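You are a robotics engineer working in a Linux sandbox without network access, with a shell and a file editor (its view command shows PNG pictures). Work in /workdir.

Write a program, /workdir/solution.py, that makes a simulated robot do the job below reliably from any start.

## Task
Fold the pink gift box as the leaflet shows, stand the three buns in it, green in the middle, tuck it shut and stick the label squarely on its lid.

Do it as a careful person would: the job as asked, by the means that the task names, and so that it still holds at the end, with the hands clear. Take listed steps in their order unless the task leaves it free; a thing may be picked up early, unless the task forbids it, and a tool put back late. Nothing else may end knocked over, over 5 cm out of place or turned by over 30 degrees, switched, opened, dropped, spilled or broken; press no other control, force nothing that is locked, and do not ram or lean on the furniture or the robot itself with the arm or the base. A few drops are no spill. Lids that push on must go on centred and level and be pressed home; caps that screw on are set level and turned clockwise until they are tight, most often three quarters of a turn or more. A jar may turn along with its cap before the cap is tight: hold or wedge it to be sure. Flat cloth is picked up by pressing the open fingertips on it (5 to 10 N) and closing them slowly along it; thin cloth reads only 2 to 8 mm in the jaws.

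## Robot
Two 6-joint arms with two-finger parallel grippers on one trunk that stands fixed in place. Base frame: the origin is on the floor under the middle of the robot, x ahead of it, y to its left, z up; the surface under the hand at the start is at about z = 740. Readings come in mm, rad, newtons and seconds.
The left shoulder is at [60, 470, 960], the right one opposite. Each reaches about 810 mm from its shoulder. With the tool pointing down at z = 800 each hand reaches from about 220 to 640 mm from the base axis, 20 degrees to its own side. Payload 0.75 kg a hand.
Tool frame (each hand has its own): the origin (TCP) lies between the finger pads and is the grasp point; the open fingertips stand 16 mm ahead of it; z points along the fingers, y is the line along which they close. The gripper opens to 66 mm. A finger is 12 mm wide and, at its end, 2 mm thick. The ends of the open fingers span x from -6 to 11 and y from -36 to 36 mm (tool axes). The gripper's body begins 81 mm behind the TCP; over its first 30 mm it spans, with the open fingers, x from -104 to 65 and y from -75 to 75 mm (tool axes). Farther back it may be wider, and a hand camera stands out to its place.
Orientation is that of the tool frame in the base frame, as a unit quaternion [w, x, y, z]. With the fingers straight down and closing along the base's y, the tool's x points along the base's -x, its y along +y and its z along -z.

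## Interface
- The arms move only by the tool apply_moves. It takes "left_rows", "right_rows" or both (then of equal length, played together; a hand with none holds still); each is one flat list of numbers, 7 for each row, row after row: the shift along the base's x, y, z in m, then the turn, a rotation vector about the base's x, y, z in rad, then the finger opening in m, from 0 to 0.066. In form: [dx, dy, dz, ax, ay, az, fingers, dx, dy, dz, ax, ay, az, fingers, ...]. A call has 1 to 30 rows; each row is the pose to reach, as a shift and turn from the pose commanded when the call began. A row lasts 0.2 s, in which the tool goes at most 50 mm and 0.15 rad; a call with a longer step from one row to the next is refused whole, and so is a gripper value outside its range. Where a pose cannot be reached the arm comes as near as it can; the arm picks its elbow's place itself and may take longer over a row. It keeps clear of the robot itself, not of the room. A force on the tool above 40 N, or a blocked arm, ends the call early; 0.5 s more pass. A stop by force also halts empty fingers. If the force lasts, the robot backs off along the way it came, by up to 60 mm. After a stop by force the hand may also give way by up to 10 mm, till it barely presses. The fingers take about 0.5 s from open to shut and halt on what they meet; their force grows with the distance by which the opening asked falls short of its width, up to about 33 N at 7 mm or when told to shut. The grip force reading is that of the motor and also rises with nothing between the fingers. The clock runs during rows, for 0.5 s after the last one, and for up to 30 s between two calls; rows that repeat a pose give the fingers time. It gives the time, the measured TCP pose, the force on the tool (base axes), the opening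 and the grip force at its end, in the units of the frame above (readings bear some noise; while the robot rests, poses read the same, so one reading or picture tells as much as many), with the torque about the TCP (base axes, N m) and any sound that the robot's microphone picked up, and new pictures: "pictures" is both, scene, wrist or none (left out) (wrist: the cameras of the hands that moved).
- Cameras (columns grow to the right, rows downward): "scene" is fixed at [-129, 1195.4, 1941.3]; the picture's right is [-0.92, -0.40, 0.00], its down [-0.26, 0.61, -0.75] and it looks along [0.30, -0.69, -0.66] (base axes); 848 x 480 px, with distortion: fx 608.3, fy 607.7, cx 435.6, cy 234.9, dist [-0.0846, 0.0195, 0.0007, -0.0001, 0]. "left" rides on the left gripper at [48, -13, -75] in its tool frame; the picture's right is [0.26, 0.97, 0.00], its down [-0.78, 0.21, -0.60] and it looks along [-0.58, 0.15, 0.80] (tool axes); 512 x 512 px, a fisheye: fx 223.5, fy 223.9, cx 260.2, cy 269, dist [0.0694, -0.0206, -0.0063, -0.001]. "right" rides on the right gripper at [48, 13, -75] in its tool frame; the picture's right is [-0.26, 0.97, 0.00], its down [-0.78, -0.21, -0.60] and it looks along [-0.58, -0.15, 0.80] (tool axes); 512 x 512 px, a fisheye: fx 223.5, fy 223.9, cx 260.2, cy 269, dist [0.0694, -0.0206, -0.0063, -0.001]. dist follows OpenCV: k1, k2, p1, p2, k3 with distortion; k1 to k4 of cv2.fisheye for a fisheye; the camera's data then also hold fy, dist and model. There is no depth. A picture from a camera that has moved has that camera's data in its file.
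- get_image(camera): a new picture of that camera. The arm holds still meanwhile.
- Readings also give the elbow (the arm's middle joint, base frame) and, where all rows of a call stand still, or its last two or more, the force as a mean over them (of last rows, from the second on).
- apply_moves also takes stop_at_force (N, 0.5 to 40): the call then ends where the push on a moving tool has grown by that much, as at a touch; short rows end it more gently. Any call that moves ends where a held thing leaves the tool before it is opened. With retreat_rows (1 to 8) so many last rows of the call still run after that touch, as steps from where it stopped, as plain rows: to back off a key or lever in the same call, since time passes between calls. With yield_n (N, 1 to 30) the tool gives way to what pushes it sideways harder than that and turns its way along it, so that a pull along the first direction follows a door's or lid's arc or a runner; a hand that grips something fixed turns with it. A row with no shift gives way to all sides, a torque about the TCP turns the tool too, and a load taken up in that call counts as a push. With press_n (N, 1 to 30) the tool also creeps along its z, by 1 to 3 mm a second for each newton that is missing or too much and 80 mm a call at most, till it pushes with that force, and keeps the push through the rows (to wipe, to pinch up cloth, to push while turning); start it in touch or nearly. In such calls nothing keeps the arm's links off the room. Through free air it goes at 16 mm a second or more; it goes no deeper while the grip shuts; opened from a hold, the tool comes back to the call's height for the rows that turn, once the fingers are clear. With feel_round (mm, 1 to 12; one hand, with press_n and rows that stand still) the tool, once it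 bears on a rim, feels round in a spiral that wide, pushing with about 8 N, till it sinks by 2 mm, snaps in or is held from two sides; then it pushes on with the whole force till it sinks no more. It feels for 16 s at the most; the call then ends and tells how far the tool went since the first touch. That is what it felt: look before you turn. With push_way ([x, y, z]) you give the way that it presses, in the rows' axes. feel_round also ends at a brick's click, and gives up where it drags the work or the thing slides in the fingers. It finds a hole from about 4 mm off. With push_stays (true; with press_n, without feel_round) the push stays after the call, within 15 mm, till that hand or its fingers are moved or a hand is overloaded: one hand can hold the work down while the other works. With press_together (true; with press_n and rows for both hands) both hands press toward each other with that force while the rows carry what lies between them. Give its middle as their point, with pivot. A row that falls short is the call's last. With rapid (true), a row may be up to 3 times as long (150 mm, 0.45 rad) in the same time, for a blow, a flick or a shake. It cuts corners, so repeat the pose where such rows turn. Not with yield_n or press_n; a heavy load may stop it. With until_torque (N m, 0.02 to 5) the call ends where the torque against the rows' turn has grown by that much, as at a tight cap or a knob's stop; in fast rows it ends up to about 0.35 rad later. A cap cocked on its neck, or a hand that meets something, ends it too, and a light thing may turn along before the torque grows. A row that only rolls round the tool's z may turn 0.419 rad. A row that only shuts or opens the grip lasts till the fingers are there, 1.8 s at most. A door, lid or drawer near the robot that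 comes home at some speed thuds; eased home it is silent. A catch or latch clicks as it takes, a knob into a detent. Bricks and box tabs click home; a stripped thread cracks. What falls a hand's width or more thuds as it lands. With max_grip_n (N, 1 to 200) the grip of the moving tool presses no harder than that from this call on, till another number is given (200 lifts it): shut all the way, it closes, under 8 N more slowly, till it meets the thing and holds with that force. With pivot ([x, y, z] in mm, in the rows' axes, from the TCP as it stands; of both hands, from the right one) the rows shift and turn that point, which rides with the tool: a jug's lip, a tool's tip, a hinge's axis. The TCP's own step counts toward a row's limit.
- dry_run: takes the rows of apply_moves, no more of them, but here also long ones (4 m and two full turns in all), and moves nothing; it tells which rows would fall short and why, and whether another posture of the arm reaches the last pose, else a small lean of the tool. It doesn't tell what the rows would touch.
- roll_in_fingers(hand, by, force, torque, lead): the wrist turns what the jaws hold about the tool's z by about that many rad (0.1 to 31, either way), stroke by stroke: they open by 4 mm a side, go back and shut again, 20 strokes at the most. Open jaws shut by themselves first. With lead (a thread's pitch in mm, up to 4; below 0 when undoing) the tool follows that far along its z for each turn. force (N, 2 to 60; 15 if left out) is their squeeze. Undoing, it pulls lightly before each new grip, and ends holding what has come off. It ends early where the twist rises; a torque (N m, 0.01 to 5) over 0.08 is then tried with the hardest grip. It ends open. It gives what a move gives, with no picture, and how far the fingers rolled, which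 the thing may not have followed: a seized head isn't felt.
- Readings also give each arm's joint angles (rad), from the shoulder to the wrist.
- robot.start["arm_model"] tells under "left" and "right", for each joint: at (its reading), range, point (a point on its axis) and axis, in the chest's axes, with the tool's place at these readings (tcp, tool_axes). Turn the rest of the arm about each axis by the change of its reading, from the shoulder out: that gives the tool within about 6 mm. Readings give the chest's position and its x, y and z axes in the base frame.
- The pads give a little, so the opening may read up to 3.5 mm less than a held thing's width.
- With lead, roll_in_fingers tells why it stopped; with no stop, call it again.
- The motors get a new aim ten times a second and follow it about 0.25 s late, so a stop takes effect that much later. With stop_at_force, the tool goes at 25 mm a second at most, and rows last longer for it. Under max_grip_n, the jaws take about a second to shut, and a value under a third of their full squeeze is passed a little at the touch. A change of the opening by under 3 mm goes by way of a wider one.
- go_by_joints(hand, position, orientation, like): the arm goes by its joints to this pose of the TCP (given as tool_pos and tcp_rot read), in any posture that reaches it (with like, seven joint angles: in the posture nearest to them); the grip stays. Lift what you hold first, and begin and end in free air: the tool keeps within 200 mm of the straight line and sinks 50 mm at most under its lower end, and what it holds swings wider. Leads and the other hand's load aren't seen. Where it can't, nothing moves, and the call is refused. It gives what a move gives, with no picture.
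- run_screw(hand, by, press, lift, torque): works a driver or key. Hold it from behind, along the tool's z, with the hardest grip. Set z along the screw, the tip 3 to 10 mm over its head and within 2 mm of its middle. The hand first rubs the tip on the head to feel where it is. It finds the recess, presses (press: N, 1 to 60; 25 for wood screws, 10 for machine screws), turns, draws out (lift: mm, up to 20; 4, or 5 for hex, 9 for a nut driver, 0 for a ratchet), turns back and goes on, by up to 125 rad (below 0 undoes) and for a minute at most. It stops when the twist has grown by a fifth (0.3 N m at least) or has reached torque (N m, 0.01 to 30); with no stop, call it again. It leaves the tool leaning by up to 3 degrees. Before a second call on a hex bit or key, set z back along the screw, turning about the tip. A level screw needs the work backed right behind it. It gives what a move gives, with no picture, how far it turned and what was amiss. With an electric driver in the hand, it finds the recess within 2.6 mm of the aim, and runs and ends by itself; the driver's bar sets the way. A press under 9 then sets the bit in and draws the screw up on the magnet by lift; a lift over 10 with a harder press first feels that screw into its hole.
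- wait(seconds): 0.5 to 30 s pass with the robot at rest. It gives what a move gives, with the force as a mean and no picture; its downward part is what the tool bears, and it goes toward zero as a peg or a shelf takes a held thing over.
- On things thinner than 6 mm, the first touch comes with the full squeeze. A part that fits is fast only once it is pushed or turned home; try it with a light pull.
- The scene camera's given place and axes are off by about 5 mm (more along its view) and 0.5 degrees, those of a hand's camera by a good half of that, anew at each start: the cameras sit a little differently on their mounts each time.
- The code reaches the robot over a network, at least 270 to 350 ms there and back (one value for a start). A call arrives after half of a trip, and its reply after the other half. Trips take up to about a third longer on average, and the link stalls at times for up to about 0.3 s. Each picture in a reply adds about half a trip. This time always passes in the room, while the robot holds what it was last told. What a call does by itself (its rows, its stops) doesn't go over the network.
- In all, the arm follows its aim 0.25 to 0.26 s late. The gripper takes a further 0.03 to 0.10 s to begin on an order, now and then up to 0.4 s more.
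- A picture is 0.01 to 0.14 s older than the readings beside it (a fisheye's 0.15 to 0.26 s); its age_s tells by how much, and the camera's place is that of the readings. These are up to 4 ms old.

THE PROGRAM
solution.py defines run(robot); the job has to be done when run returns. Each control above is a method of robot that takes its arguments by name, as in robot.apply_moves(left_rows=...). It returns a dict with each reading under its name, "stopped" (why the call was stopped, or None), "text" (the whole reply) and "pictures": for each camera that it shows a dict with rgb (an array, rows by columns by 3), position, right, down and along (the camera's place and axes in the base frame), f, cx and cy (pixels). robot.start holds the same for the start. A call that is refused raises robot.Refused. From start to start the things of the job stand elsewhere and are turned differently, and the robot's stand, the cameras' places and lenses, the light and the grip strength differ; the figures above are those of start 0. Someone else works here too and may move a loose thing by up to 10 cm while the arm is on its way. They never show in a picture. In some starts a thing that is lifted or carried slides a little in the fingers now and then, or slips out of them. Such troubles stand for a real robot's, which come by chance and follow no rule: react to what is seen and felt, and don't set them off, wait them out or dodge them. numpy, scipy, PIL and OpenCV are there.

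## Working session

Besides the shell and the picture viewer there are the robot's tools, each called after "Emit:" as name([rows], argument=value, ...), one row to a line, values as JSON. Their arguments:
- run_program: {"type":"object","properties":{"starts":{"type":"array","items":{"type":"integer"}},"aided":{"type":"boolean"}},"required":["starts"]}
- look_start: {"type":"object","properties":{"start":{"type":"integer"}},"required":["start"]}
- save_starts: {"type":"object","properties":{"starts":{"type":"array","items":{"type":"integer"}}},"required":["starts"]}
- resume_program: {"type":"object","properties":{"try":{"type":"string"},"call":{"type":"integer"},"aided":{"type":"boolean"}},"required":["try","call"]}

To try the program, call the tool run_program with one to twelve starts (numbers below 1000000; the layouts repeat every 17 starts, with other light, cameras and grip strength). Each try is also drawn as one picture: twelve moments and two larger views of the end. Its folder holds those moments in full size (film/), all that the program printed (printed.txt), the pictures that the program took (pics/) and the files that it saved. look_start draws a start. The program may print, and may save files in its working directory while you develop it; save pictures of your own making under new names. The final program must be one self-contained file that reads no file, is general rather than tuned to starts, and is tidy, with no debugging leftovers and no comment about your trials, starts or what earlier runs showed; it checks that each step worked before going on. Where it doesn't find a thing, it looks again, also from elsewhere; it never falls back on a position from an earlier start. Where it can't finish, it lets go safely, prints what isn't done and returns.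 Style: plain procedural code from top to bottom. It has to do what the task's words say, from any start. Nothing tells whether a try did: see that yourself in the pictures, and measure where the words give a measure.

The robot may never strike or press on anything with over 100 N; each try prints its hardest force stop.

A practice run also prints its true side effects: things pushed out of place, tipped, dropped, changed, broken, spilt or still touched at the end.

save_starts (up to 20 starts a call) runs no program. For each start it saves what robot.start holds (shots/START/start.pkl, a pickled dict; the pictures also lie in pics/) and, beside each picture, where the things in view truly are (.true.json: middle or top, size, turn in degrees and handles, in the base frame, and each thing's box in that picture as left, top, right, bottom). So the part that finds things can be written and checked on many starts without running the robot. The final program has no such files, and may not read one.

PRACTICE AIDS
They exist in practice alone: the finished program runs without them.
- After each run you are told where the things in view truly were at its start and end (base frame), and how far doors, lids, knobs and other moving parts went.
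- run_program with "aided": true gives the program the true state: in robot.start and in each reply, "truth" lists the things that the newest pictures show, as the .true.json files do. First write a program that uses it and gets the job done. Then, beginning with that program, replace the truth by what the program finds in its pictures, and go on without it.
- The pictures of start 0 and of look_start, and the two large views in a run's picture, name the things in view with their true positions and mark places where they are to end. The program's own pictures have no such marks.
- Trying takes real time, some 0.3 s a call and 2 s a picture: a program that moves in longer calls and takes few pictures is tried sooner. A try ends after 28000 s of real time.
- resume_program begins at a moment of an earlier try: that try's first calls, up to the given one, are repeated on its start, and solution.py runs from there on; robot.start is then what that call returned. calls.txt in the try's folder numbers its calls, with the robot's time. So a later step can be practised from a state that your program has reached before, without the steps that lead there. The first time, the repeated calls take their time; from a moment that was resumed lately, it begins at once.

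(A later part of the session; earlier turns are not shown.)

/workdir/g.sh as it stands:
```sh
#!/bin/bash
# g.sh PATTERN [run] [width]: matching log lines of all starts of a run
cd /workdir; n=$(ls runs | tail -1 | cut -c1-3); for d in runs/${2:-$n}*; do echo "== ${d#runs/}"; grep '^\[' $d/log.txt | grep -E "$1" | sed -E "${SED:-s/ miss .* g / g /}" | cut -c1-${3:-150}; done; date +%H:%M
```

Emit:
run_program(starts=[63,64,65,66,67,68,69,70], aided=true)

```text
start 63: the program ran to its end; ended at 1098 s after 428 calls; force stops 0; side effects: none; picture: runs/091_start63/film.png
truly, at the start (base frame, mm): pink gift box middle [348.0, 46.0, 741.0], turned -92.0 degrees; purple cased bun middle [249.0, 354.0, 759.0], turned -103.0 degrees; green cased bun middle [384.0, 368.0, 759.0], turned -31.0 degrees; purple cased bun middle [484.0, 258.0, 759.0], turned 42.0 degrees; order label middle [466.0, -341.0, 815.0], turned -102.0 degrees; pink gift box front wall middle [268.0, 49.0, 741.0], turned to 0.0 degrees (shut 90.0, open 0.0); pink gift box right front ear middle [264.0, -73.0, 741.0], turned to -0.0 degrees (shut 90.0, open 0.0); pink gift box right outer wall middle [343.0, -86.0, 741.0], turned to -0.0 degrees (shut 90.0, open 0.0); pink gift box right wall top middle [342.0, -118.0, 741.0], turned to -0.0 degrees (shut 90.0, open 0.0); pink gift box back wall middle [429.0, 44.0, 741.0], turned to -0.0 degrees (shut 90.0, open 0.0); pink gift box right back ear middle [422.0, -79.0, 741.0], turned to 0.0 degrees (shut 90.0, open 0.0); pink gift box right inner wall middle [341.0, -150.0, 741.0], turned to -0.0 degrees (shut 90.0, open 0.0); pink gift box left front ear middle [273.0, 172.0, 741.0], turned to -0.0 degrees (shut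 90.0, open 0.0); pink gift box left outer wall middle [353.0, 179.0, 741.0], turned to -0.0 degrees (shut 90.0, open 0.0); pink gift box left inner wall middle [355.0, 243.0, 741.0], turned to -0.0 degrees (shut 90.0, open 0.0); pink gift box left wall top middle [354.0, 211.0, 741.0], turned to -0.0 degrees (shut 90.0, open 0.0)
truly, at the end (base frame, mm): order label middle [366.0, -38.0, 799.0], turned -75.0 degrees; label feeder middle [513.0, -350.0, 777.0], turned -102.0 degrees; pink gift box left wall top middle [323.0, 96.0, 799.0], turned to 92.7 degrees (shut 90.0, open 0.0); pink gift box right wall top middle [377.0, -97.0, 799.0], turned to 91.1 degrees (shut 90.0, open 0.0); pink gift box right front ear middle [347.0, -105.0, 771.0], turned to 89.4 degrees (shut 90.0, open 0.0); pink gift box left outer wall middle [322.0, 100.0, 771.0], turned to 89.5 degrees (shut 90.0, open 0.0); pink gift box right outer wall middle [378.0, -100.0, 771.0], turned to 89.5 degrees (shut 90.0, open 0.0); pink gift box left inner wall middle [324.0, 93.0, 771.0], turned to 86.6 degrees (shut 90.0, open 0.0); pink gift box left lid wing middle [326.0, 89.0, 776.0], turned to 88.9 degrees (shut 90.0, open 0.0); pink gift box right inner wall middle [376.0, -93.0, 771.0], turned to 88.2 degrees (shut 90.0, open 0.0); pink gift box right lid wing middle [376.0, -89.0, 776.0], turned to 89.5 degrees (shut 90.0, open 0.0); pink gift box left front ear middle [293.0, 88.0, 771.0], turned to 89.4 degrees (shut 90.0, open 0.0); pink gift box front wall middle [298.0, -15.0, 770.0], turned to 85.4 degrees (shut 90.0, open 0.0); pink gift box tuck flap middle [303.0, -13.0, 769.0], turned to 88.1 degrees (shut 90.0, open 0.0); pink gift box lid middle [350.0, 0.0, 797.0], turned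 to 91.3 degrees (shut 90.0, open 0.0); pink gift box back wall middle [399.0, 14.0, 771.0], turned to 91.3 degrees (shut 90.0, open 0.0)
truly, parts that move: pink gift box front wall turns from 90 (shut) to 0 (open) degrees: 0 at the start, 0 to 149.2 on the way, 85.4 at the end; pink gift box right front ear turns from 90 (shut) to 0 (open) degrees: -0 at the start, -30.3 to 139.3 on the way, 89.4 at the end; pink gift box right outer wall turns from 90 (shut) to 0 (open) degrees: -0 at the start, -0.7 to 93 on the way, 89.5 at the end; pink gift box right wall top turns from 90 (shut) to 0 (open) degrees: -0 at the start, -0 to 98 on the way, 91.1 at the end; pink gift box back wall turns from 90 (shut) to 0 (open) degrees: -0 at the start, -0.1 to 144.6 on the way, 91.3 at the end; pink gift box right back ear turns from 90 (shut) to 0 (open) degrees: 0 at the start, -7.7 to 134.3 on the way, 89.4 at the end; pink gift box right inner wall turns from 90 (shut) to 0 (open) degrees: -0 at the start, -0 to 103.3 on the way, 88.2 at the end; pink gift box left front ear turns from 90 (shut) to 0 (open) degrees: -0 at the start, -30.3 to 144.8 on the way, 89.4 at the end

start 64: the program ran to its end; ended at 1244 s after 482 calls; force stops 0; side effects: none; picture: runs/091_start64/film.png
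truly, at the start (base frame, mm): pink gift box middle [329.0, -10.0, 741.0], turned -91.0 degrees; purple cased bun middle [317.0, 340.0, 759.0], turned -96.0 degrees; green cased bun middle [407.0, 286.0, 759.0], turned -58.0 degrees; purple cased bun middle [541.0, 355.0, 759.0], turned 31.0 degrees; order label middle [541.0, -348.0, 815.0], turned -105.0 degrees; pink gift box left inner wall middle [333.0, 186.0, 741.0], turned to -0.0 degrees (shut 90.0, open 0.0); pink gift box left wall top middle [333.0, 155.0, 741.0], turned to -0.0 degrees (shut 90.0, open 0.0); pink gift box front wall middle [249.0, -8.0, 741.0], turned to 0.0 degrees (shut 90.0, open 0.0); pink gift box left outer wall middle [332.0, 123.0, 741.0], turned to -0.0 degrees (shut 90.0, open 0.0); pink gift box right front ear middle [248.0, -131.0, 741.0], turned to -0.0 degrees (shut 90.0, open 0.0); pink gift box back wall middle [410.0, -12.0, 741.0], turned to -0.0 degrees (shut 90.0, open 0.0); pink gift box right outer wall middle [327.0, -142.0, 741.0], turned to -0.0 degrees (shut 90.0, open 0.0); pink gift box left front ear middle [253.0, 114.0, 741.0], turned to -0.0 degrees (shut 90.0, open 0.0); pink gift box left back ear middle [411.0, 111.0, 741.0], turned to 0.0 degrees (shut 90.0, open 0.0); pink gift box right wall top middle [326.0, -175.0, 741.0], turned to -0.0 degrees (shut 90.0, open 0.0); pink gift box right back ear middle [406.0, -134.0, 741.0], turned to 0.0 degrees (shut 90.0, open 0.0)
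truly, at the end (base frame, mm): order label middle [358.0, -37.0, 799.0], turned -72.0 degrees; pink gift box left wall top middle [310.0, 95.0, 800.0], turned to 89.5 degrees (shut 90.0, open 0.0); pink gift box right wall top middle [373.0, -96.0, 800.0], turned to 85.0 degrees (shut 90.0, open 0.0); pink gift box left outer wall middle [309.0, 98.0, 771.0], turned to 89.5 degrees (shut 90.0, open 0.0); pink gift box left inner wall middle [311.0, 91.0, 771.0], turned to 89.8 degrees (shut 90.0, open 0.0); pink gift box left lid wing middle [313.0, 87.0, 776.0], turned to 88.9 degrees (shut 90.0, open 0.0); pink gift box right outer wall middle [374.0, -99.0, 771.0], turned to 89.5 degrees (shut 90.0, open 0.0); pink gift box right inner wall middle [371.0, -92.0, 772.0], turned to 94.3 degrees (shut 90.0, open 0.0); pink gift box right lid wing middle [371.0, -88.0, 776.0], turned to 89.6 degrees (shut 90.0, open 0.0); label feeder middle [587.0, -360.0, 777.0], turned -105.0 degrees; pink gift box front wall middle [292.0, -17.0, 770.0], turned to 89.0 degrees (shut 90.0, open 0.0); pink gift box tuck flap middle [295.0, -16.0, 769.0], turned to 88.1 degrees (shut 90.0, open 0.0); pink gift box lid middle [341.0, 0.0, 797.0], turned to 91.5 degrees (shut 90.0, open 0.0); pink gift box back wall middle [389.0, 15.0, 771.0], turned to 91.2 degrees (shut 90.0, open 0.0)
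truly, parts that move: pink gift box left inner wall turns from 90 (shut) to 0 (open) degrees: -0 at the start, -0 to 101.4 on the way, 89.8 at the end; pink gift box left wall top turns from 90 (shut) to 0 (open) degrees: -0 at the start, -0.3 to 91.2 on the way, 89.5 at the end; pink gift box front wall turns from 90 (shut) to 0 (open) degrees: 0 at the start, 0 to 150.6 on the way, 89 at the end; pink gift box left outer wall turns from 90 (shut) to 0 (open) degrees: -0 at the start, -0.1 to 90.4 on the way, 89.5 at the end; pink gift box right front ear turns from 90 (shut) to 0 (open) degrees: -0 at the start, -36.3 to 141.9 on the way, 89.4 at the end; pink gift box back wall turns from 90 (shut) to 0 (open) degrees: -0 at the start, -0.1 to 144.2 on the way, 91.2 at the end; pink gift box right outer wall turns from 90 (shut) to 0 (open) degrees: -0 at the start, -0.2 to 92.6 on the way, 89.5 at the end; pink gift box left front ear turns from 90 (shut) to 0 (open) degrees: -0 at the start, -36.3 to 143.5 on the way, 89.4 at the end

start 65: the program ran to its end; ended at 1088 s after 416 calls; force stops 0; side effects: none; picture: runs/091_start65/film.png
truly, at the start (base frame, mm): pink gift box middle [381.0, -13.0, 741.0], turned -84.0 degrees; purple cased bun middle [249.0, 345.0, 759.0], turned -76.0 degrees; green cased bun middle [286.0, 241.0, 759.0], turned -73.0 degrees; purple cased bun middle [504.0, 379.0, 759.0], turned -22.0 degrees; order label middle [528.0, -334.0, 815.0], turned -82.0 degrees; pink gift box front wall middle [302.0, -21.0, 741.0], turned to 0.0 degrees (shut 90.0, open 0.0); pink gift box left inner wall middle [359.0, 183.0, 741.0], turned to -0.0 degrees (shut 90.0, open 0.0); pink gift box left wall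 top middle [363.0, 151.0, 741.0], turned to -0.0 degrees (shut 90.0, open 0.0); pink gift box right front ear middle [316.0, -143.0, 741.0], turned to -0.0 degrees (shut 90.0, open 0.0); pink gift box left front ear middle [289.0, 100.0, 741.0], turned to -0.0 degrees (shut 90.0, open 0.0); pink gift box left outer wall middle [367.0, 119.0, 741.0], turned to -0.0 degrees (shut 90.0, open 0.0); pink gift box right outer wall middle [396.0, -144.0, 741.0], turned to -0.0 degrees (shut 90.0, open 0.0); pink gift box left back ear middle [446.0, 118.0, 741.0], turned to 0.0 degrees (shut 90.0, open 0.0); pink gift box back wall middle [461.0, -4.0, 741.0], turned to -0.0 degrees (shut 90.0, open 0.0); pink gift box right wall top middle [400.0, -176.0, 741.0], turned to -0.0 degrees (shut 90.0, open 0.0); pink gift box right back ear middle [473.0, -125.0, 741.0], turned to 0.0 degrees (shut 90.0, open 0.0)
truly, at the end (base frame, mm): order label middle [368.0, -41.0, 799.0], turned -72.0 degrees; pink gift box left wall top middle [318.0, 91.0, 799.0], turned to 91.9 degrees (shut 90.0, open 0.0); pink gift box right wall top middle [381.0, -99.0, 800.0], turned to 89.3 degrees (shut 90.0, open 0.0); pink gift box right front ear middle [351.0, -109.0, 771.0], turned to 89.4 degrees (shut 90.0, open 0.0); label feeder middle [576.0, -327.0, 777.0], turned -82.0 degrees; pink gift box left outer wall middle [317.0, 94.0, 771.0], turned to 89.5 degrees (shut 90.0, open 0.0); pink gift box right outer wall middle [382.0, -102.0, 771.0], turned to 89.5 degrees (shut 90.0, open 0.0); pink gift box left inner wall middle [319.0, 88.0, 771.0], turned to 87.3 degrees (shut 90.0, open 0.0); pink gift box left lid wing middle [322.0, 84.0, 776.0], turned to 89.2 degrees (shut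 90.0, open 0.0); pink gift box right inner wall middle [380.0, -95.0, 771.0], turned to 90.0 degrees (shut 90.0, open 0.0); pink gift box right lid wing middle [380.0, -91.0, 776.0], turned to 90.1 degrees (shut 90.0, open 0.0); pink gift box left front ear middle [288.0, 81.0, 771.0], turned to 89.4 degrees (shut 90.0, open 0.0); pink gift box front wall middle [298.0, -21.0, 770.0], turned to 85.3 degrees (shut 90.0, open 0.0); pink gift box tuck flap middle [303.0, -19.0, 769.0], turned to 87.3 degrees (shut 90.0, open 0.0); pink gift box lid middle [350.0, -4.0, 797.0], turned to 92.0 degrees (shut 90.0, open 0.0); pink gift box back wall middle [398.0, 12.0, 771.0], turned to 90.6 degrees (shut 90.0, open 0.0)
truly, parts that move: pink gift box front wall turns from 90 (shut) to 0 (open) degrees: 0 at the start, 0 to 149.6 on the way, 85.3 at the end; pink gift box left inner wall turns from 90 (shut) to 0 (open) degrees: -0 at the start, -0 to 109.2 on the way, 87.3 at the end; pink gift box left wall top turns from 90 (shut) to 0 (open) degrees: -0 at the start, -0.4 to 96.7 on the way, 91.9 at the end; pink gift box right front ear turns from 90 (shut) to 0 (open) degrees: -0 at the start, -32 to 140.8 on the way, 89.4 at the end; pink gift box left front ear turns from 90 (shut) to 0 (open) degrees: -0 at the start, -32 to 142.9 on the way, 89.4 at the end; pink gift box left outer wall turns from 90 (shut) to 0 (open) degrees: -0 at the start, -0.1 to 90.4 on the way, 89.5 at the end; pink gift box right outer wall turns from 90 (shut) to 0 (open) degrees: -0 at the start, -0.3 to 93.1 on the way, 89.5 at the end; pink gift box left back ear turns from 90 (shut) to 0 (open) degrees: 0 at the start, -18.1 to 142.6 on the way, 89.4 at the end

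start 66: the program ran to its end; ended at 1130 s after 433 calls; force stops 0; side effects: none; picture: runs/091_start66/film.png
truly, at the start (base frame, mm): pink gift box middle [316.0, 14.0, 741.0], turned -55.0 degrees; purple cased bun middle [288.0, 375.0, 759.0], turned -80.0 degrees; green cased bun middle [317.0, 277.0, 759.0], turned -20.0 degrees; purple cased bun middle [577.0, 263.0, 759.0], turned 27.0 degrees; order label middle [319.0, -397.0, 815.0], turned -125.0 degrees; pink gift box right front ear middle [322.0, -131.0, 741.0], turned to -0.0 degrees (shut 90.0, open 0.0); pink gift box right outer wall middle [392.0, -94.0, 741.0], turned to -0.0 degrees (shut 90.0, open 0.0); pink gift box right wall top middle [411.0, -120.0, 741.0], turned to -0.0 degrees (shut 90.0, open 0.0); pink gift box front wall middle [250.0, -32.0, 741.0], turned to 0.0 degrees (shut 90.0, open 0.0); pink gift box right inner wall middle [429.0, -146.0, 741.0], turned to -0.0 degrees (shut 90.0, open 0.0); pink gift box right back ear middle [451.0, -40.0, 741.0], turned to 0.0 degrees (shut 90.0, open 0.0); pink gift box back wall middle [381.0, 61.0, 741.0], turned to -0.0 degrees (shut 90.0, open 0.0); pink gift box left lid wing middle [380.0, 199.0, 741.0], turned to 0.0 degrees (shut 90.0, open 0.0); pink gift box right lid wing middle [511.0, 14.0, 741.0], turned to 0.0 degrees (shut 90.0, open 0.0); pink gift box left front ear middle [180.0, 68.0, 741.0], turned to -0.0 degrees (shut 90.0, open 0.0); pink gift box lid middle [446.0, 107.0, 741.0], turned to -0.0 degrees (shut 90.0, open 0.0)
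truly, at the end (base frame, mm): order label middle [369.0, -57.0, 799.0], turned -72.0 degrees; label feeder middle [358.0, -424.0, 777.0], turned -125.0 degrees; pink gift box right wall top middle [383.0, -113.0, 800.0], turned to 84.8 degrees (shut 90.0, open 0.0); pink gift box right front ear middle [353.0, -123.0, 771.0], turned to 89.4 degrees (shut 90.0, open 0.0); pink gift box left wall top middle [322.0, 78.0, 800.0], turned to 88.1 degrees (shut 90.0, open 0.0); pink gift box right outer wall middle [384.0, -116.0, 771.0], turned to 89.5 degrees (shut 90.0, open 0.0); pink gift box right inner wall middle [382.0, -110.0, 772.0], turned to 94.4 degrees (shut 90.0, open 0.0); pink gift box right lid wing middle [382.0, -105.0, 776.0], turned to 90.1 degrees (shut 90.0, open 0.0); pink gift box left outer wall middle [321.0, 81.0, 771.0], turned to 89.5 degrees (shut 90.0, open 0.0); pink gift box left inner wall middle [323.0, 74.0, 772.0], turned to 91.2 degrees (shut 90.0, open 0.0); pink gift box left lid wing middle [325.0, 71.0, 776.0], turned to 88.9 degrees (shut 90.0, open 0.0); pink gift box left front ear middle [292.0, 68.0, 771.0], turned to 89.4 degrees (shut 90.0, open 0.0); pink gift box front wall middle [301.0, -34.0, 770.0], turned to 85.1 degrees (shut 90.0, open 0.0); pink gift box tuck flap middle [306.0, -33.0, 769.0], turned to 87.8 degrees (shut 90.0, open 0.0); pink gift box lid middle [353.0, -18.0, 797.0], turned to 91.6 degrees (shut 90.0, open 0.0); pink gift box back wall middle [401.0, -2.0, 771.0], turned to 91.0 degrees (shut 90.0, open 0.0)
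truly, parts that move: pink gift box right front ear turns from 90 (shut) to 0 (open) degrees: -0 at the start, -30.7 to 140 on the way, 89.4 at the end; pink gift box right outer wall turns from 90 (shut) to 0 (open) degrees: -0 at the start, -0.2 to 93 on the way, 89.5 at the end; pink gift box right wall top turns from 90 (shut) to 0 (open) degrees: -0 at the start, -0 to 98.1 on the way, 84.8 at the end; pink gift box front wall turns from 90 (shut) to 0 (open) degrees: 0 at the start, 0 to 149.3 on the way, 85.1 at the end; pink gift box right inner wall turns from 90 (shut) to 0 (open) degrees: -0 at the start, -0.1 to 109.2 on the way, 94.4 at the end; pink gift box right back ear turns from 90 (shut) to 0 (open) degrees: 0 at the start, -6.6 to 134.3 on the way, 89.4 at the end; pink gift box back wall turns from 90 (shut) to 0 (open) degrees: -0 at the start, -0 to 144.1 on the way, 91 at the end; pink gift box left lid wing turns from 90 (shut) to 0 (open) degrees: 0 at the start, -11.1 to 149.8 on the way, 88.9 at the end

start 67: the program ran to its end; ended at 1168 s after 451 calls; force stops 0; side effects: none; picture: runs/091_start67/film.png
truly, at the start (base frame, mm): pink gift box middle [331.0, -31.0, 741.0], turned -71.0 degrees; purple cased bun middle [354.0, 236.0, 759.0], turned -57.0 degrees; green cased bun middle [393.0, 341.0, 759.0], turned -76.0 degrees; purple cased bun middle [631.0, 200.0, 759.0], turned 44.0 degrees; order label middle [357.0, -342.0, 815.0], turned -115.0 degrees; pink gift box right outer wall middle [373.0, -156.0, 741.0], turned to -0.0 degrees (shut 90.0, open 0.0); pink gift box right front ear middle [295.0, -172.0, 741.0], turned to -0.0 degrees (shut 90.0, open 0.0); pink gift box front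 wall middle [254.0, -56.0, 741.0], turned to 0.0 degrees (shut 90.0, open 0.0); pink gift box right wall top middle [383.0, -187.0, 741.0], turned to -0.0 degrees (shut 90.0, open 0.0); pink gift box right back ear middle [445.0, -122.0, 741.0], turned to 0.0 degrees (shut 90.0, open 0.0); pink gift box back wall middle [407.0, -5.0, 741.0], turned to -0.0 degrees (shut 90.0, open 0.0); pink gift box right inner wall middle [393.0, -217.0, 741.0], turned to -0.0 degrees (shut 90.0, open 0.0); pink gift box left lid wing middle [446.0, 127.0, 741.0], turned to 0.0 degrees (shut 90.0, open 0.0); pink gift box right lid wing middle [518.0, -87.0, 741.0], turned to 0.0 degrees (shut 90.0, open 0.0); pink gift box lid middle [482.0, 20.0, 741.0], turned to -0.0 degrees (shut 90.0, open 0.0); pink gift box left outer wall middle [288.0, 95.0, 741.0], turned to -0.0 degrees (shut 90.0, open 0.0)
truly, at the end (base frame, mm): order label middle [375.0, -51.0, 799.0], turned -71.0 degrees; label feeder middle [401.0, -362.0, 777.0], turned -115.0 degrees; pink gift box right wall top middle [392.0, -108.0, 800.0], turned to 87.1 degrees (shut 90.0, open 0.0); pink gift box right front ear middle [362.0, -118.0, 771.0], turned to 89.4 degrees (shut 90.0, open 0.0); pink gift box left wall top middle [325.0, 81.0, 800.0], turned to 89.3 degrees (shut 90.0, open 0.0); pink gift box right outer wall middle [393.0, -111.0, 771.0], turned to 89.5 degrees (shut 90.0, open 0.0); pink gift box right inner wall middle [391.0, -104.0, 772.0], turned to 92.1 degrees (shut 90.0, open 0.0); pink gift box right lid wing middle [391.0, -100.0, 776.0], turned to 89.0 degrees (shut 90.0, open 0.0); pink gift box left outer wall middle [324.0, 84.0, 771.0], turned to 89.5 degrees (shut 90.0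, open 0.0); pink gift box left inner wall middle [326.0, 78.0, 771.0], turned to 90.0 degrees (shut 90.0, open 0.0); pink gift box left lid wing middle [329.0, 74.0, 776.0], turned to 88.9 degrees (shut 90.0, open 0.0); pink gift box left front ear middle [296.0, 71.0, 771.0], turned to 89.4 degrees (shut 90.0, open 0.0); pink gift box front wall middle [308.0, -31.0, 770.0], turned to 85.4 degrees (shut 90.0, open 0.0); pink gift box tuck flap middle [313.0, -30.0, 769.0], turned to 87.5 degrees (shut 90.0, open 0.0); pink gift box lid middle [359.0, -13.0, 797.0], turned to 91.8 degrees (shut 90.0, open 0.0); pink gift box back wall middle [407.0, 4.0, 771.0], turned to 90.8 degrees (shut 90.0, open 0.0)
truly, parts that move: pink gift box right outer wall turns from 90 (shut) to 0 (open) degrees: -0 at the start, -0.2 to 93.1 on the way, 89.5 at the end; pink gift box right front ear turns from 90 (shut) to 0 (open) degrees: -0 at the start, -31.1 to 142.6 on the way, 89.4 at the end; pink gift box front wall turns from 90 (shut) to 0 (open) degrees: 0 at the start, 0 to 149.4 on the way, 85.4 at the end; pink gift box right wall top turns from 90 (shut) to 0 (open) degrees: -0 at the start, -0 to 88.9 on the way, 87.1 at the end; pink gift box right back ear turns from 90 (shut) to 0 (open) degrees: 0 at the start, -6.2 to 132.5 on the way, 89.4 at the end; pink gift box back wall turns from 90 (shut) to 0 (open) degrees: -0 at the start, -0.1 to 143.9 on the way, 90.8 at the end; pink gift box right inner wall turns from 90 (shut) to 0 (open) degrees: -0 at the start, -0.1 to 109.4 on the way, 92.1 at the end; pink gift box left lid wing turns from 90 (shut) to 0 (open) degrees: 0 at the start, -10.6 to 149.3 on the way, 88.9 at the end

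start 68: the program ran to its end; ended at 1228 s after 472 calls; force stops 0; side effects: none; picture: runs/091_start68/film.png
truly, at the start (base frame, mm): pink gift box middle [342.0, -40.0, 741.0], turned -113.0 degrees; purple cased bun middle [303.0, 330.0, 759.0], turned -105.0 degrees; green cased bun middle [411.0, 261.0, 759.0], turned -5.0 degrees; purple cased bun middle [585.0, 212.0, 759.0], turned 42.0 degrees; order label middle [467.0, -349.0, 815.0], turned -113.0 degrees; pink gift box back wall middle [416.0, -72.0, 741.0], turned to -0.0 degrees (shut 90.0, open 0.0); pink gift box front wall middle [268.0, -8.0, 741.0], turned to 0.0 degrees (shut 90.0, open 0.0); pink gift box right outer wall middle [289.0, -161.0, 741.0], turned to -0.0 degrees (shut 90.0, open 0.0); pink gift box right back ear middle [366.0, -183.0, 741.0], turned to 0.0 degrees (shut 90.0, open 0.0); pink gift box right front ear middle [221.0, -121.0, 741.0], turned to -0.0 degrees (shut 90.0, open 0.0); pink gift box right wall top middle [276.0, -191.0, 741.0], turned to -0.0 degrees (shut 90.0, open 0.0); pink gift box lid middle [488.0, -103.0, 741.0], turned to -0.0 degrees (shut 90.0, open 0.0); pink gift box left outer wall middle [394.0, 82.0, 741.0], turned to -0.0 degrees (shut 90.0, open 0.0); pink gift box left back ear middle [463.0, 41.0, 741.0], turned to 0.0 degrees (shut 90.0, open 0.0); pink gift box right lid wing middle [443.0, -207.0, 741.0], turned to 0.0 degrees (shut 90.0, open 0.0); pink gift box right inner wall middle [264.0, -220.0, 741.0], turned to -0.0 degrees (shut 90.0, open 0.0)
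truly, at the end (base frame, mm): order label middle [356.0, -39.0, 799.0], turned -73.0 degrees; label feeder middle [511.0, -368.0, 777.0], turned -113.0 degrees; pink gift box left wall top middle [310.0, 93.0, 800.0], turned to 87.7 degrees (shut 90.0, open 0.0); pink gift box right wall top middle [369.0, -99.0, 800.0], turned to 84.9 degrees (shut 90.0, open 0.0); pink gift box right front ear middle [339.0, -108.0, 771.0], turned to 89.4 degrees (shut 90.0, open 0.0); pink gift box left outer wall middle [309.0, 96.0, 771.0], turned to 89.5 degrees (shut 90.0, open 0.0); pink gift box right outer wall middle [370.0, -102.0, 771.0], turned to 89.5 degrees (shut 90.0, open 0.0); pink gift box left inner wall middle [311.0, 89.0, 772.0], turned to 91.6 degrees (shut 90.0, open 0.0); pink gift box right inner wall middle [368.0, -95.0, 772.0], turned to 94.3 degrees (shut 90.0, open 0.0); pink gift box left lid wing middle [313.0, 85.0, 776.0], turned to 89.5 degrees (shut 90.0, open 0.0); pink gift box right lid wing middle [367.0, -90.0, 776.0], turned to 90.8 degrees (shut 90.0, open 0.0); pink gift box front wall middle [288.0, -19.0, 770.0], turned to 85.0 degrees (shut 90.0, open 0.0); pink gift box tuck flap middle [293.0, -17.0, 769.0], turned to 88.0 degrees (shut 90.0, open 0.0); pink gift box lid middle [340.0, -3.0, 797.0], turned to 91.4 degrees (shut 90.0, open 0.0); pink gift box back wall middle [388.0, 12.0, 771.0], turned to 91.2 degrees (shut 90.0, open 0.0)
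truly, parts that move: pink gift box back wall turns from 90 (shut) to 0 (open) degrees: -0 at the start, -0 to 143.5 on the way, 91.2 at the end; pink gift box front wall turns from 90 (shut) to 0 (open) degrees: 0 at the start, 0 to 149.3 on the way, 85 at the end; pink gift box right outer wall turns from 90 (shut) to 0 (open) degrees: -0 at the start, -0.2 to 93.4 on the way, 89.5 at the end; pink gift box right back ear turns from 90 (shut) to 0 (open) degrees: 0 at the start, -5.1 to 133.2 on the way, 89.5 at the end; pink gift box right front ear turns from 90 (shut) to 0 (open) degrees: -0 at the start, -31 to 142.7 on the way, 89.4 at the end; pink gift box right wall top turns from 90 (shut) to 0 (open) degrees: -0 at the start, -0 to 98 on the way, 84.9 at the end; pink gift box lid turns from 90 (shut) to 0 (open) degrees: -0 at the start, -3.8 to 91.6 on the way, 91.4 at the end; pink gift box left outer wall turns from 90 (shut) to 0 (open) degrees: -0 at the start, -0.1 to 90.4 on the way, 89.5 at the end

start 69: the program ran to its end; ended at 1131 s after 428 calls; force stops 0; side effects: none; picture: runs/091_start69/film.png
truly, at the start (base frame, mm): pink gift box middle [357.0, -48.0, 741.0], turned -89.0 degrees; purple cased bun middle [260.0, 358.0, 759.0], turned -86.0 degrees; green cased bun middle [447.0, 227.0, 759.0], turned -66.0 degrees; purple cased bun middle [426.0, 346.0, 759.0], turned 41.0 degrees; order label middle [495.0, -322.0, 815.0], turned -100.0 degrees; pink gift box front wall middle [277.0, -50.0, 741.0], turned to 0.0 degrees (shut 90.0, open 0.0); pink gift box right outer wall middle [360.0, -181.0, 741.0], turned to -0.0 degrees (shut 90.0, open 0.0); pink gift box right front ear middle [281.0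, -173.0, 741.0], turned to -0.0 degrees (shut 90.0, open 0.0); pink gift box back wall middle [438.0, -46.0, 741.0], turned to -0.0 degrees (shut 90.0, open 0.0); pink gift box right wall top middle [361.0, -213.0, 741.0], turned to -0.0 degrees (shut 90.0, open 0.0); pink gift box right back ear middle [439.0, -169.0, 741.0], turned to 0.0 degrees (shut 90.0, open 0.0); pink gift box right inner wall middle [362.0, -245.0, 741.0], turned to -0.0 degrees (shut 90.0, open 0.0); pink gift box left outer wall middle [354.0, 84.0, 741.0], turned to -0.0 degrees (shut 90.0, open 0.0); pink gift box left front ear middle [275.0, 72.0, 741.0], turned to -0.0 degrees (shut 90.0, open 0.0); pink gift box left inner wall middle [352.0, 148.0, 741.0], turned to -0.0 degrees (shut 90.0, open 0.0); pink gift box lid middle [516.0, -44.0, 741.0], turned to -0.0 degrees (shut 90.0, open 0.0)
truly, at the end (base frame, mm): order label middle [372.0, -56.0, 799.0], turned -75.0 degrees; label feeder middle [542.0, -331.0, 777.0], turned -100.0 degrees; pink gift box right wall top middle [386.0, -114.0, 800.0], turned to 86.5 degrees (shut 90.0, open 0.0); pink gift box right front ear middle [356.0, -123.0, 771.0], turned to 89.4 degrees (shut 90.0, open 0.0); pink gift box left wall top middle [330.0, 79.0, 800.0], turned to 88.5 degrees (shut 90.0, open 0.0); pink gift box right outer wall middle [387.0, -117.0, 771.0], turned to 89.5 degrees (shut 90.0, open 0.0); pink gift box right inner wall middle [385.0, -110.0, 772.0], turned to 92.8 degrees (shut 90.0, open 0.0); pink gift box right lid wing middle [385.0, -106.0, 776.0], turned to 90.0 degrees (shut 90.0, open 0.0); pink gift box left outer wall middle [329.0, 82.0, 771.0], turned to 89.5 degrees (shut 90.0, open 0.0);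 pink gift box left inner wall middle [331.0, 75.0, 772.0], turned to 90.8 degrees (shut 90.0, open 0.0); pink gift box left lid wing middle [333.0, 71.0, 776.0], turned to 88.9 degrees (shut 90.0, open 0.0); pink gift box left front ear middle [300.0, 70.0, 771.0], turned to 89.4 degrees (shut 90.0, open 0.0); pink gift box front wall middle [306.0, -33.0, 770.0], turned to 85.2 degrees (shut 90.0, open 0.0); pink gift box tuck flap middle [311.0, -31.0, 769.0], turned to 87.9 degrees (shut 90.0, open 0.0); pink gift box lid middle [358.0, -18.0, 797.0], turned to 91.5 degrees (shut 90.0, open 0.0); pink gift box back wall middle [407.0, -4.0, 771.0], turned to 91.1 degrees (shut 90.0, open 0.0)
truly, parts that move: pink gift box front wall turns from 90 (shut) to 0 (open) degrees: 0 at the start, 0 to 148.5 on the way, 85.2 at the end; pink gift box right outer wall turns from 90 (shut) to 0 (open) degrees: -0 at the start, -2.6 to 93.3 on the way, 89.5 at the end; pink gift box right front ear turns from 90 (shut) to 0 (open) degrees: -0 at the start, -27.8 to 142.4 on the way, 89.4 at the end; pink gift box back wall turns from 90 (shut) to 0 (open) degrees: -0 at the start, -0 to 142.7 on the way, 91.1 at the end; pink gift box right wall top turns from 90 (shut) to 0 (open) degrees: -0 at the start, -0 to 97.9 on the way, 86.5 at the end; pink gift box right back ear turns from 90 (shut) to 0 (open) degrees: 0 at the start, -0.9 to 135 on the way, 89.4 at the end; pink gift box right inner wall turns from 90 (shut) to 0 (open) degrees: -0 at the start, -0 to 106.1 on the way, 92.8 at the end; pink gift box left outer wall turns from 90 (shut) to 0 (open) degrees: -0 at the start, -0.1 to 90.4 on the way, 89.5 at the end

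start 70: the program ran to its end; ended at 1174 s after 449 calls; force stops 0; side effects: none; picture: runs/091_start70/film.png
truly, at the start (base frame, mm): pink gift box middle [359.0, -28.0, 741.0], turned -58.0 degrees; purple cased bun middle [282.0, 341.0, 759.0], turned -115.0 degrees; green cased bun middle [399.0, 339.0, 759.0], turned -72.0 degrees; purple cased bun middle [620.0, 261.0, 759.0], turned -20.0 degrees; order label middle [520.0, -346.0, 815.0], turned -87.0 degrees; pink gift box front wall middle [291.0, -70.0, 741.0], turned to 0.0 degrees (shut 90.0, open 0.0); pink gift box left lid wing middle [434.0, 153.0, 741.0], turned to 0.0 degrees (shut 90.0, open 0.0); pink gift box left back ear middle [361.0, 118.0, 741.0], turned to 0.0 degrees (shut 90.0, open 0.0); pink gift box back wall middle [427.0, 15.0, 741.0], turned to -0.0 degrees (shut 90.0, open 0.0); pink gift box right outer wall middle [429.0, -140.0, 741.0], turned to -0.0 degrees (shut 90.0, open 0.0); pink gift box right front ear middle [357.0, -174.0, 741.0], turned to -0.0 degrees (shut 90.0, open 0.0); pink gift box left inner wall middle [254.0, 138.0, 741.0], turned to -0.0 degrees (shut 90.0, open 0.0); pink gift box left wall top middle [271.0, 112.0, 741.0], turned to -0.0 degrees (shut 90.0, open 0.0); pink gift box right back ear middle [491.0, -89.0, 741.0], turned to 0.0 degrees (shut 90.0, open 0.0); pink gift box left outer wall middle [288.0, 84.0, 741.0], turned to -0.0 degrees (shut 90.0, open 0.0); pink gift box right wall top middle [446.0, -167.0, 741.0], turned to -0.0 degrees (shut 90.0, open 0.0)
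truly, at the end (base frame, mm): order label middle [353.0, -19.0, 799.0], turned -74.0 degrees; pink gift box left wall top middle [307.0, 114.0, 800.0], turned to 90.1 degrees (shut 90.0, open 0.0); pink gift box left outer wall middle [306.0, 117.0, 771.0], turned to 89.5 degrees (shut 90.0, open 0.0); pink gift box left inner wall middle [308.0, 111.0, 771.0], turned to 89.2 degrees (shut 90.0, open 0.0); pink gift box left lid wing middle [310.0, 107.0, 776.0], turned to 90.1 degrees (shut 90.0, open 0.0); label feeder middle [568.0, -344.0, 777.0], turned -87.0 degrees; pink gift box right wall top middle [366.0, -77.0, 800.0], turned to 87.5 degrees (shut 90.0, open 0.0); pink gift box right front ear middle [337.0, -86.0, 770.0], turned to 89.4 degrees (shut 90.0, open 0.0); pink gift box right outer wall middle [367.0, -80.0, 771.0], turned to 89.5 degrees (shut 90.0, open 0.0); pink gift box right inner wall middle [365.0, -74.0, 772.0], turned to 91.7 degrees (shut 90.0, open 0.0); pink gift box right lid wing middle [365.0, -69.0, 776.0], turned to 89.0 degrees (shut 90.0, open 0.0); pink gift box lid middle [337.0, 19.0, 797.0], turned to 91.4 degrees (shut 90.0, open 0.0); pink gift box back wall middle [385.0, 34.0, 771.0], turned to 91.2 degrees (shut 90.0, open 0.0); pink gift box tuck flap middle [290.0, 4.0, 769.0], turned to 88.0 degrees (shut 90.0, open 0.0); pink gift box front wall middle [286.0, 3.0, 770.0], turned to 86.3 degrees (shut 90.0, open 0.0)
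truly, parts that move: pink gift box front wall turns from 90 (shut) to 0 (open) degrees: 0 at the start, 0 to 149.3 on the way, 86.3 at the end; pink gift box left lid wing turns from 90 (shut) to 0 (open) degrees: 0 at the start, -10.7 to 152.2 on the way, 90.1 at the end; pink gift box left back ear turns from 90 (shut) to 0 (open) degrees: 0 at the start, -17 to 139.5 on the way, 89.4 at the end; pink gift box back wall turns from 90 (shut) to 0 (open) degrees: -0 at the start, -0.1 to 143.6 on the way, 91.2 at the end; pink gift box right outer wall turns from 90 (shut) to 0 (open) degrees: -0 at the start, -0.5 to 93.4 on the way, 89.5 at the end; pink gift box right front ear turns from 90 (shut) to 0 (open) degrees: -0 at the start, -30.7 to 139.9 on the way, 89.4 at the end; pink gift box left inner wall turns from 90 (shut) to 0 (open) degrees: -0 at the start, -0 to 109.4 on the way, 89.2 at the end; pink gift box left wall top turns from 90 (shut) to 0 (open) degrees: -0 at the start, -0 to 97.8 on the way, 90.1 at the end
```

```bash
cd /workdir; SED='s/ F .* g / g /; s/ 74[12] / /' ./g.sh 'Trouble|NOT DONE|lid down|lid bent|half shut|curl r|shut r|see [ra].* L=[345]' 091 100 | sed -E 's/^\[[0-9]+\] //; s/ (BW|FW|[LR][A-Z][A-Z])=[-0-9]+//g'
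```

```text
== 091_start63
lid down r miss 0.0 1.4 -1.3 g 27.5 | 358 -2 h16 t0 L=50 TF=56
lid bent r miss -0.7 2.0 -1.9 g 28.6 | 360 -1 h16 t0 L=69 TF=52
see r 1 q0.64 [361  -6  15] err [-0.8 -1.5  0.3] s1.8 L=42/40~2 TF=62/48~3
half shut r miss -5.2 -1.0 -3.9 g 51.8 | 359 0 h15 t0 L=53 TF=60
curl r miss -3.2 -0.5 -0.8 g 39.2 | 360 1 h16 t0 TF=103
curl r miss -3.2 -0.5 -0.8 g 39.1 | 360 1 h16 t0 
curl r miss -1.7 0.7 -0.4 g 39.1 | 358 0 h17 t0 L=51 TF=108
curl r miss 4.2 4.4 -1.5 g 42.3 | 355 -3 h18 t0 L=64 TF=123
shut r miss -1.5 0.1 -3.5 g 42.7 | 347 -1 h15 t0 L=91 TF=88
== 091_start64
Trouble: the back wall stands at 80 degrees
lid down r miss 0.2 1.0 -4.3 g 27.0 | 363 -1 h17 t0 L=53 TF=46
lid bent r miss -1.4 1.5 -3.2 g 29.0 | 366 0 h17 t0 L=70
see r 1 q0.65 [370  -2  16] err [-2.  -1.6  0.3] s1.9 L=42/41~2 TF=62/46~3
see r 2 q0.75 [371  -1  16] err [-0.2 -1.2  0.3] s1.0 L=41/41~1 TF=62/46~3
half shut r miss -4.6 -1.4 -3.7 g 52.2 | 343 0 h16 t0 L=56 TF=52
curl r miss -6.4 -1.5 -2.2 g 40.5 | 345 2 h17 t0 L=60 TF=92
curl r miss -6.1 -1.4 -1.9 g 40.3 | 345 2 h18 t0 
curl r miss -6.1 -1.5 -1.8 g 40.2 | 345 2 h18 t0 
curl r miss -5.9 -1.4 -1.6 g 40.2 | 345 2 h18 t0 
curl r miss 0.7 -0.5 1.7 g 43.3 | 343 0 h18 t0 L=64 TF=110
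shut r miss -0.6 2.8 -3.5 g 42.8 | 343 -1 h18 t0 L=90 TF=89
== 091_start65
lid down r miss 0.3 1.0 -0.8 g 27.1 | 350 -4 h17 t0 L=48 TF=
lid bent r miss 1.0 2.5 -1.5 g 29.4 | 351 -4 h17 t0 L=69 TF=53
see r 1 q0.61 [351  -5  16] err [-3.5 -2.  -0. ] s2.8 L=44/40~3 TF=62/50~3
see r 2 q0.70 [354  -4  16] err [-0.9 -1.2 -0. ] s1.0 L=41/40~1 TF=62/50~3
half shut r miss -4.8 -1.9 -3.3 g 52.1 | 351 -1 h16 t0 L=52 TF=64
curl r miss -2.3 -1.1 -1.2 g 38.6 | 352 -1 h17 t0 L=54 TF=105
curl r miss -2.4 -0.9 -1.2 g 38.9 | 352 -1 h17 t0 
curl r miss -2.1 -1.1 -2.0 g 38.9 | 352 -1 h17 t0 TF=106
curl r miss -2.4 -0.0 -2.0 g 38.9 | 351 -1 h17 t0 
curl r miss 2.4 1.7 -0.8 g 43.6 | 351 -3 h18 t0 L=70 TF=114
shut r miss 0.6 2.4 -3.2 g 43.2 | 349 -4 h18 t0 L=91 TF=88
== 091_start66
lid down r miss 0.2 0.0 -1.0 g 28.1 | 354 -17 h17 t0 L=48 TF=64
lid bent r miss 1.2 1.6 -1.4 g 29.6 | 355 -16 h18 t0 L=68 TF=56
see r 1 q0.67 [352 -15  18] err [-1.6 -2.  -0.2] s1.9 L=43/40~2 TF=62/51~3
see r 2 q0.76 [354 -14  18] err [ 0.1 -1.2 -0.2] s1.0 L=41/40~1 TF=62/51~3
half shut r miss -5.0 -1.1 -4.5 g 52.5 | 358 -15 h17 t0 L=52 TF=63
curl r miss -2.6 -1.0 -1.7 g 38.9 | 358 -15 h18 t0 TF=105
curl r miss -1.7 -0.8 -1.3 g 38.9 | 358 -15 h18 t0 TF=107
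curl r miss 2.2 3.2 -0.9 g 44.8 | 357 -17 h19 t0 L=65 TF=112
shut r miss 0.5 2.7 -3.6 g 43.3 | 352 -18 h18 t0 L=91 TF=88
== 091_start67
lid down r miss 2.2 1.3 -1.4 g 27.4 | 361 -12 h19 t0 L=48 TF=62
lid bent r miss 0.3 2.7 -2.0 g 29.7 | 360 -13 h19 t0 L=69 TF=51
see r 1 q0.65 [356 -14  18] err [-2.8 -1.3  0.1] s2.0 L=44/41~2 TF=62/50~3
see r 2 q0.75 [359 -13  18] err [ 0.2 -0.3  0.1] s1.0 L=41/41~1 TF=62/50~3
half shut r miss -5.5 -1.6 -2.8 g 51.3 | 361 -12 h18 t0 L=53 TF=58
curl r miss -2.3 -0.5 -2.0 g 39.2 | 361 -12 h19 t0 TF=106
curl r miss -2.4 -0.4 -2.1 g 39.2 | 361 -12 h19 t0 
curl r miss -1.5 0.4 -1.8 g 39.2 | 361 -12 h19 t0 TF=108
curl r miss 1.4 2.0 -0.6 g 43.7 | 361 -13 h20 t0 L=68 TF=110
shut r miss -1.7 0.8 -4.3 g 42.9 | 357 -13 h19 t0 L=91 TF=88
== 091_start68
Trouble: the right hand cannot work at [425.  46. 924.]
lid down r miss 0.5 0.5 -1.8 g 28.1 | 356 -7 h16 t0 L=50 TF=57
lid bent r miss 0.7 1.7 -1.6 g 28.4 | 357 -7 h17 t0 L=70 TF=52
see r 1 q0.64 [356  -9  15] err [-2.1 -2.  -0.1] s2.4 L=43/41~2 TF=62/49~3
see r 2 q0.74 [357  -9  15] err [-0.5 -1.6 -0.1] s0.9 L=41/41~1 TF=62/49~3
half shut r miss -6.4 -2.4 -4.1 g 51.1 | 346 1 h15 t0 L=54 TF=62
curl r miss -3.1 -1.6 -1.1 g 39.2 | 347 1 h16 t0 TF=105
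curl r miss -2.9 -1.6 -1.0 g 39.2 | 347 1 h16 t0 
curl r miss -2.5 -1.6 -0.9 g 39.2 | 347 1 h16 t0 
curl r miss -2.2 -1.6 -0.6 g 39.2 | 346 1 h16 t0 TF=108
curl r miss 2.6 2.1 -0.8 g 43.6 | 347 -1 h18 t0 L=70 TF=114
shut r miss -0.1 0.2 -2.5 g 42.5 | 338 -3 h17 t0 L=91 TF=88
== 091_start69
lid down r miss 0.7 -0.1 -0.4 g 27.2 | 362 -17 h15 t0 L=48 TF=60
lid bent r miss 1.0 1.2 -0.8 g 28.5 | 363 -17 h15 t1 L=69 TF=52
see r 1 q0.65 [354 -16  16] err [-3.  -1.   0.1] s2.8 L=44/41~3 TF=62/49~3
see r 2 q0.72 [357 -15  15] err [-0.4 -0.2  0.1] s1.0 L=41/41~1 TF=62/49~3
half shut r miss -4.7 -3.4 -1.9 g 52.2 | 361 -17 h15 t0 L=53 TF=60
curl r miss -4.2 -2.6 -0.8 g 39.0 | 363 -16 h16 t0 L=56 TF=102
curl r miss -4.3 -2.5 -0.7 g 39.0 | 363 -16 h16 t0 
curl r miss -4.3 -2.4 -0.7 g 39.0 | 363 -16 h16 t0 
curl r miss -4.2 -2.4 -0.5 g 39.0 | 363 -17 h16 t0 
curl r miss 4.9 1.8 1.7 g 44.5 | 362 -19 h17 t0 L=63 TF=116
shut r miss -0.2 0.3 -3.1 g 43.0 | 353 -19 h15 t0 L=91 TF=88
== 091_start70
lid down r miss 1.4 1.7 -2.6 g 27.9 | 348 21 h18 t0 L=49 TF=60
lid bent r miss 3.1 3.2 -2.8 g 28.8 | 348 21 h18 t1 L=70 TF=51
see r 1 q0.64 [340  20  16] err [-2.2 -0.8 -0.1] s2.9 L=44/41~3 TF=62/50~3
see r 2 q0.75 [343  21  16] err [ 0.4 -0.1 -0.1] s1.0 L=41/41~1 TF=62/50~3
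half shut r miss -5.9 -3.5 -3.8 g 51.7 | 345 22 h16 t0 L=52 TF=62
curl r miss -2.3 -2.2 -3.1 g 39.1 | 346 22 h17 t0 TF=107
curl r miss -2.1 -2.3 -3.1 g 39.1 | 346 22 h17 t0 
curl r miss -1.7 -2.1 -2.8 g 39.1 | 346 22 h17 t0 TF=109
curl r miss -1.7 -2.0 -2.8 g 39.1 | 346 22 h17 t0 
curl r miss 3.8 2.2 -1.9 g 43.5 | 346 19 h19 t0 L=70 TF=118
shut r miss -0.7 0.1 -3.9 g 43.0 | 338 19 h17 t0 L=91 TF=88
14:26
```

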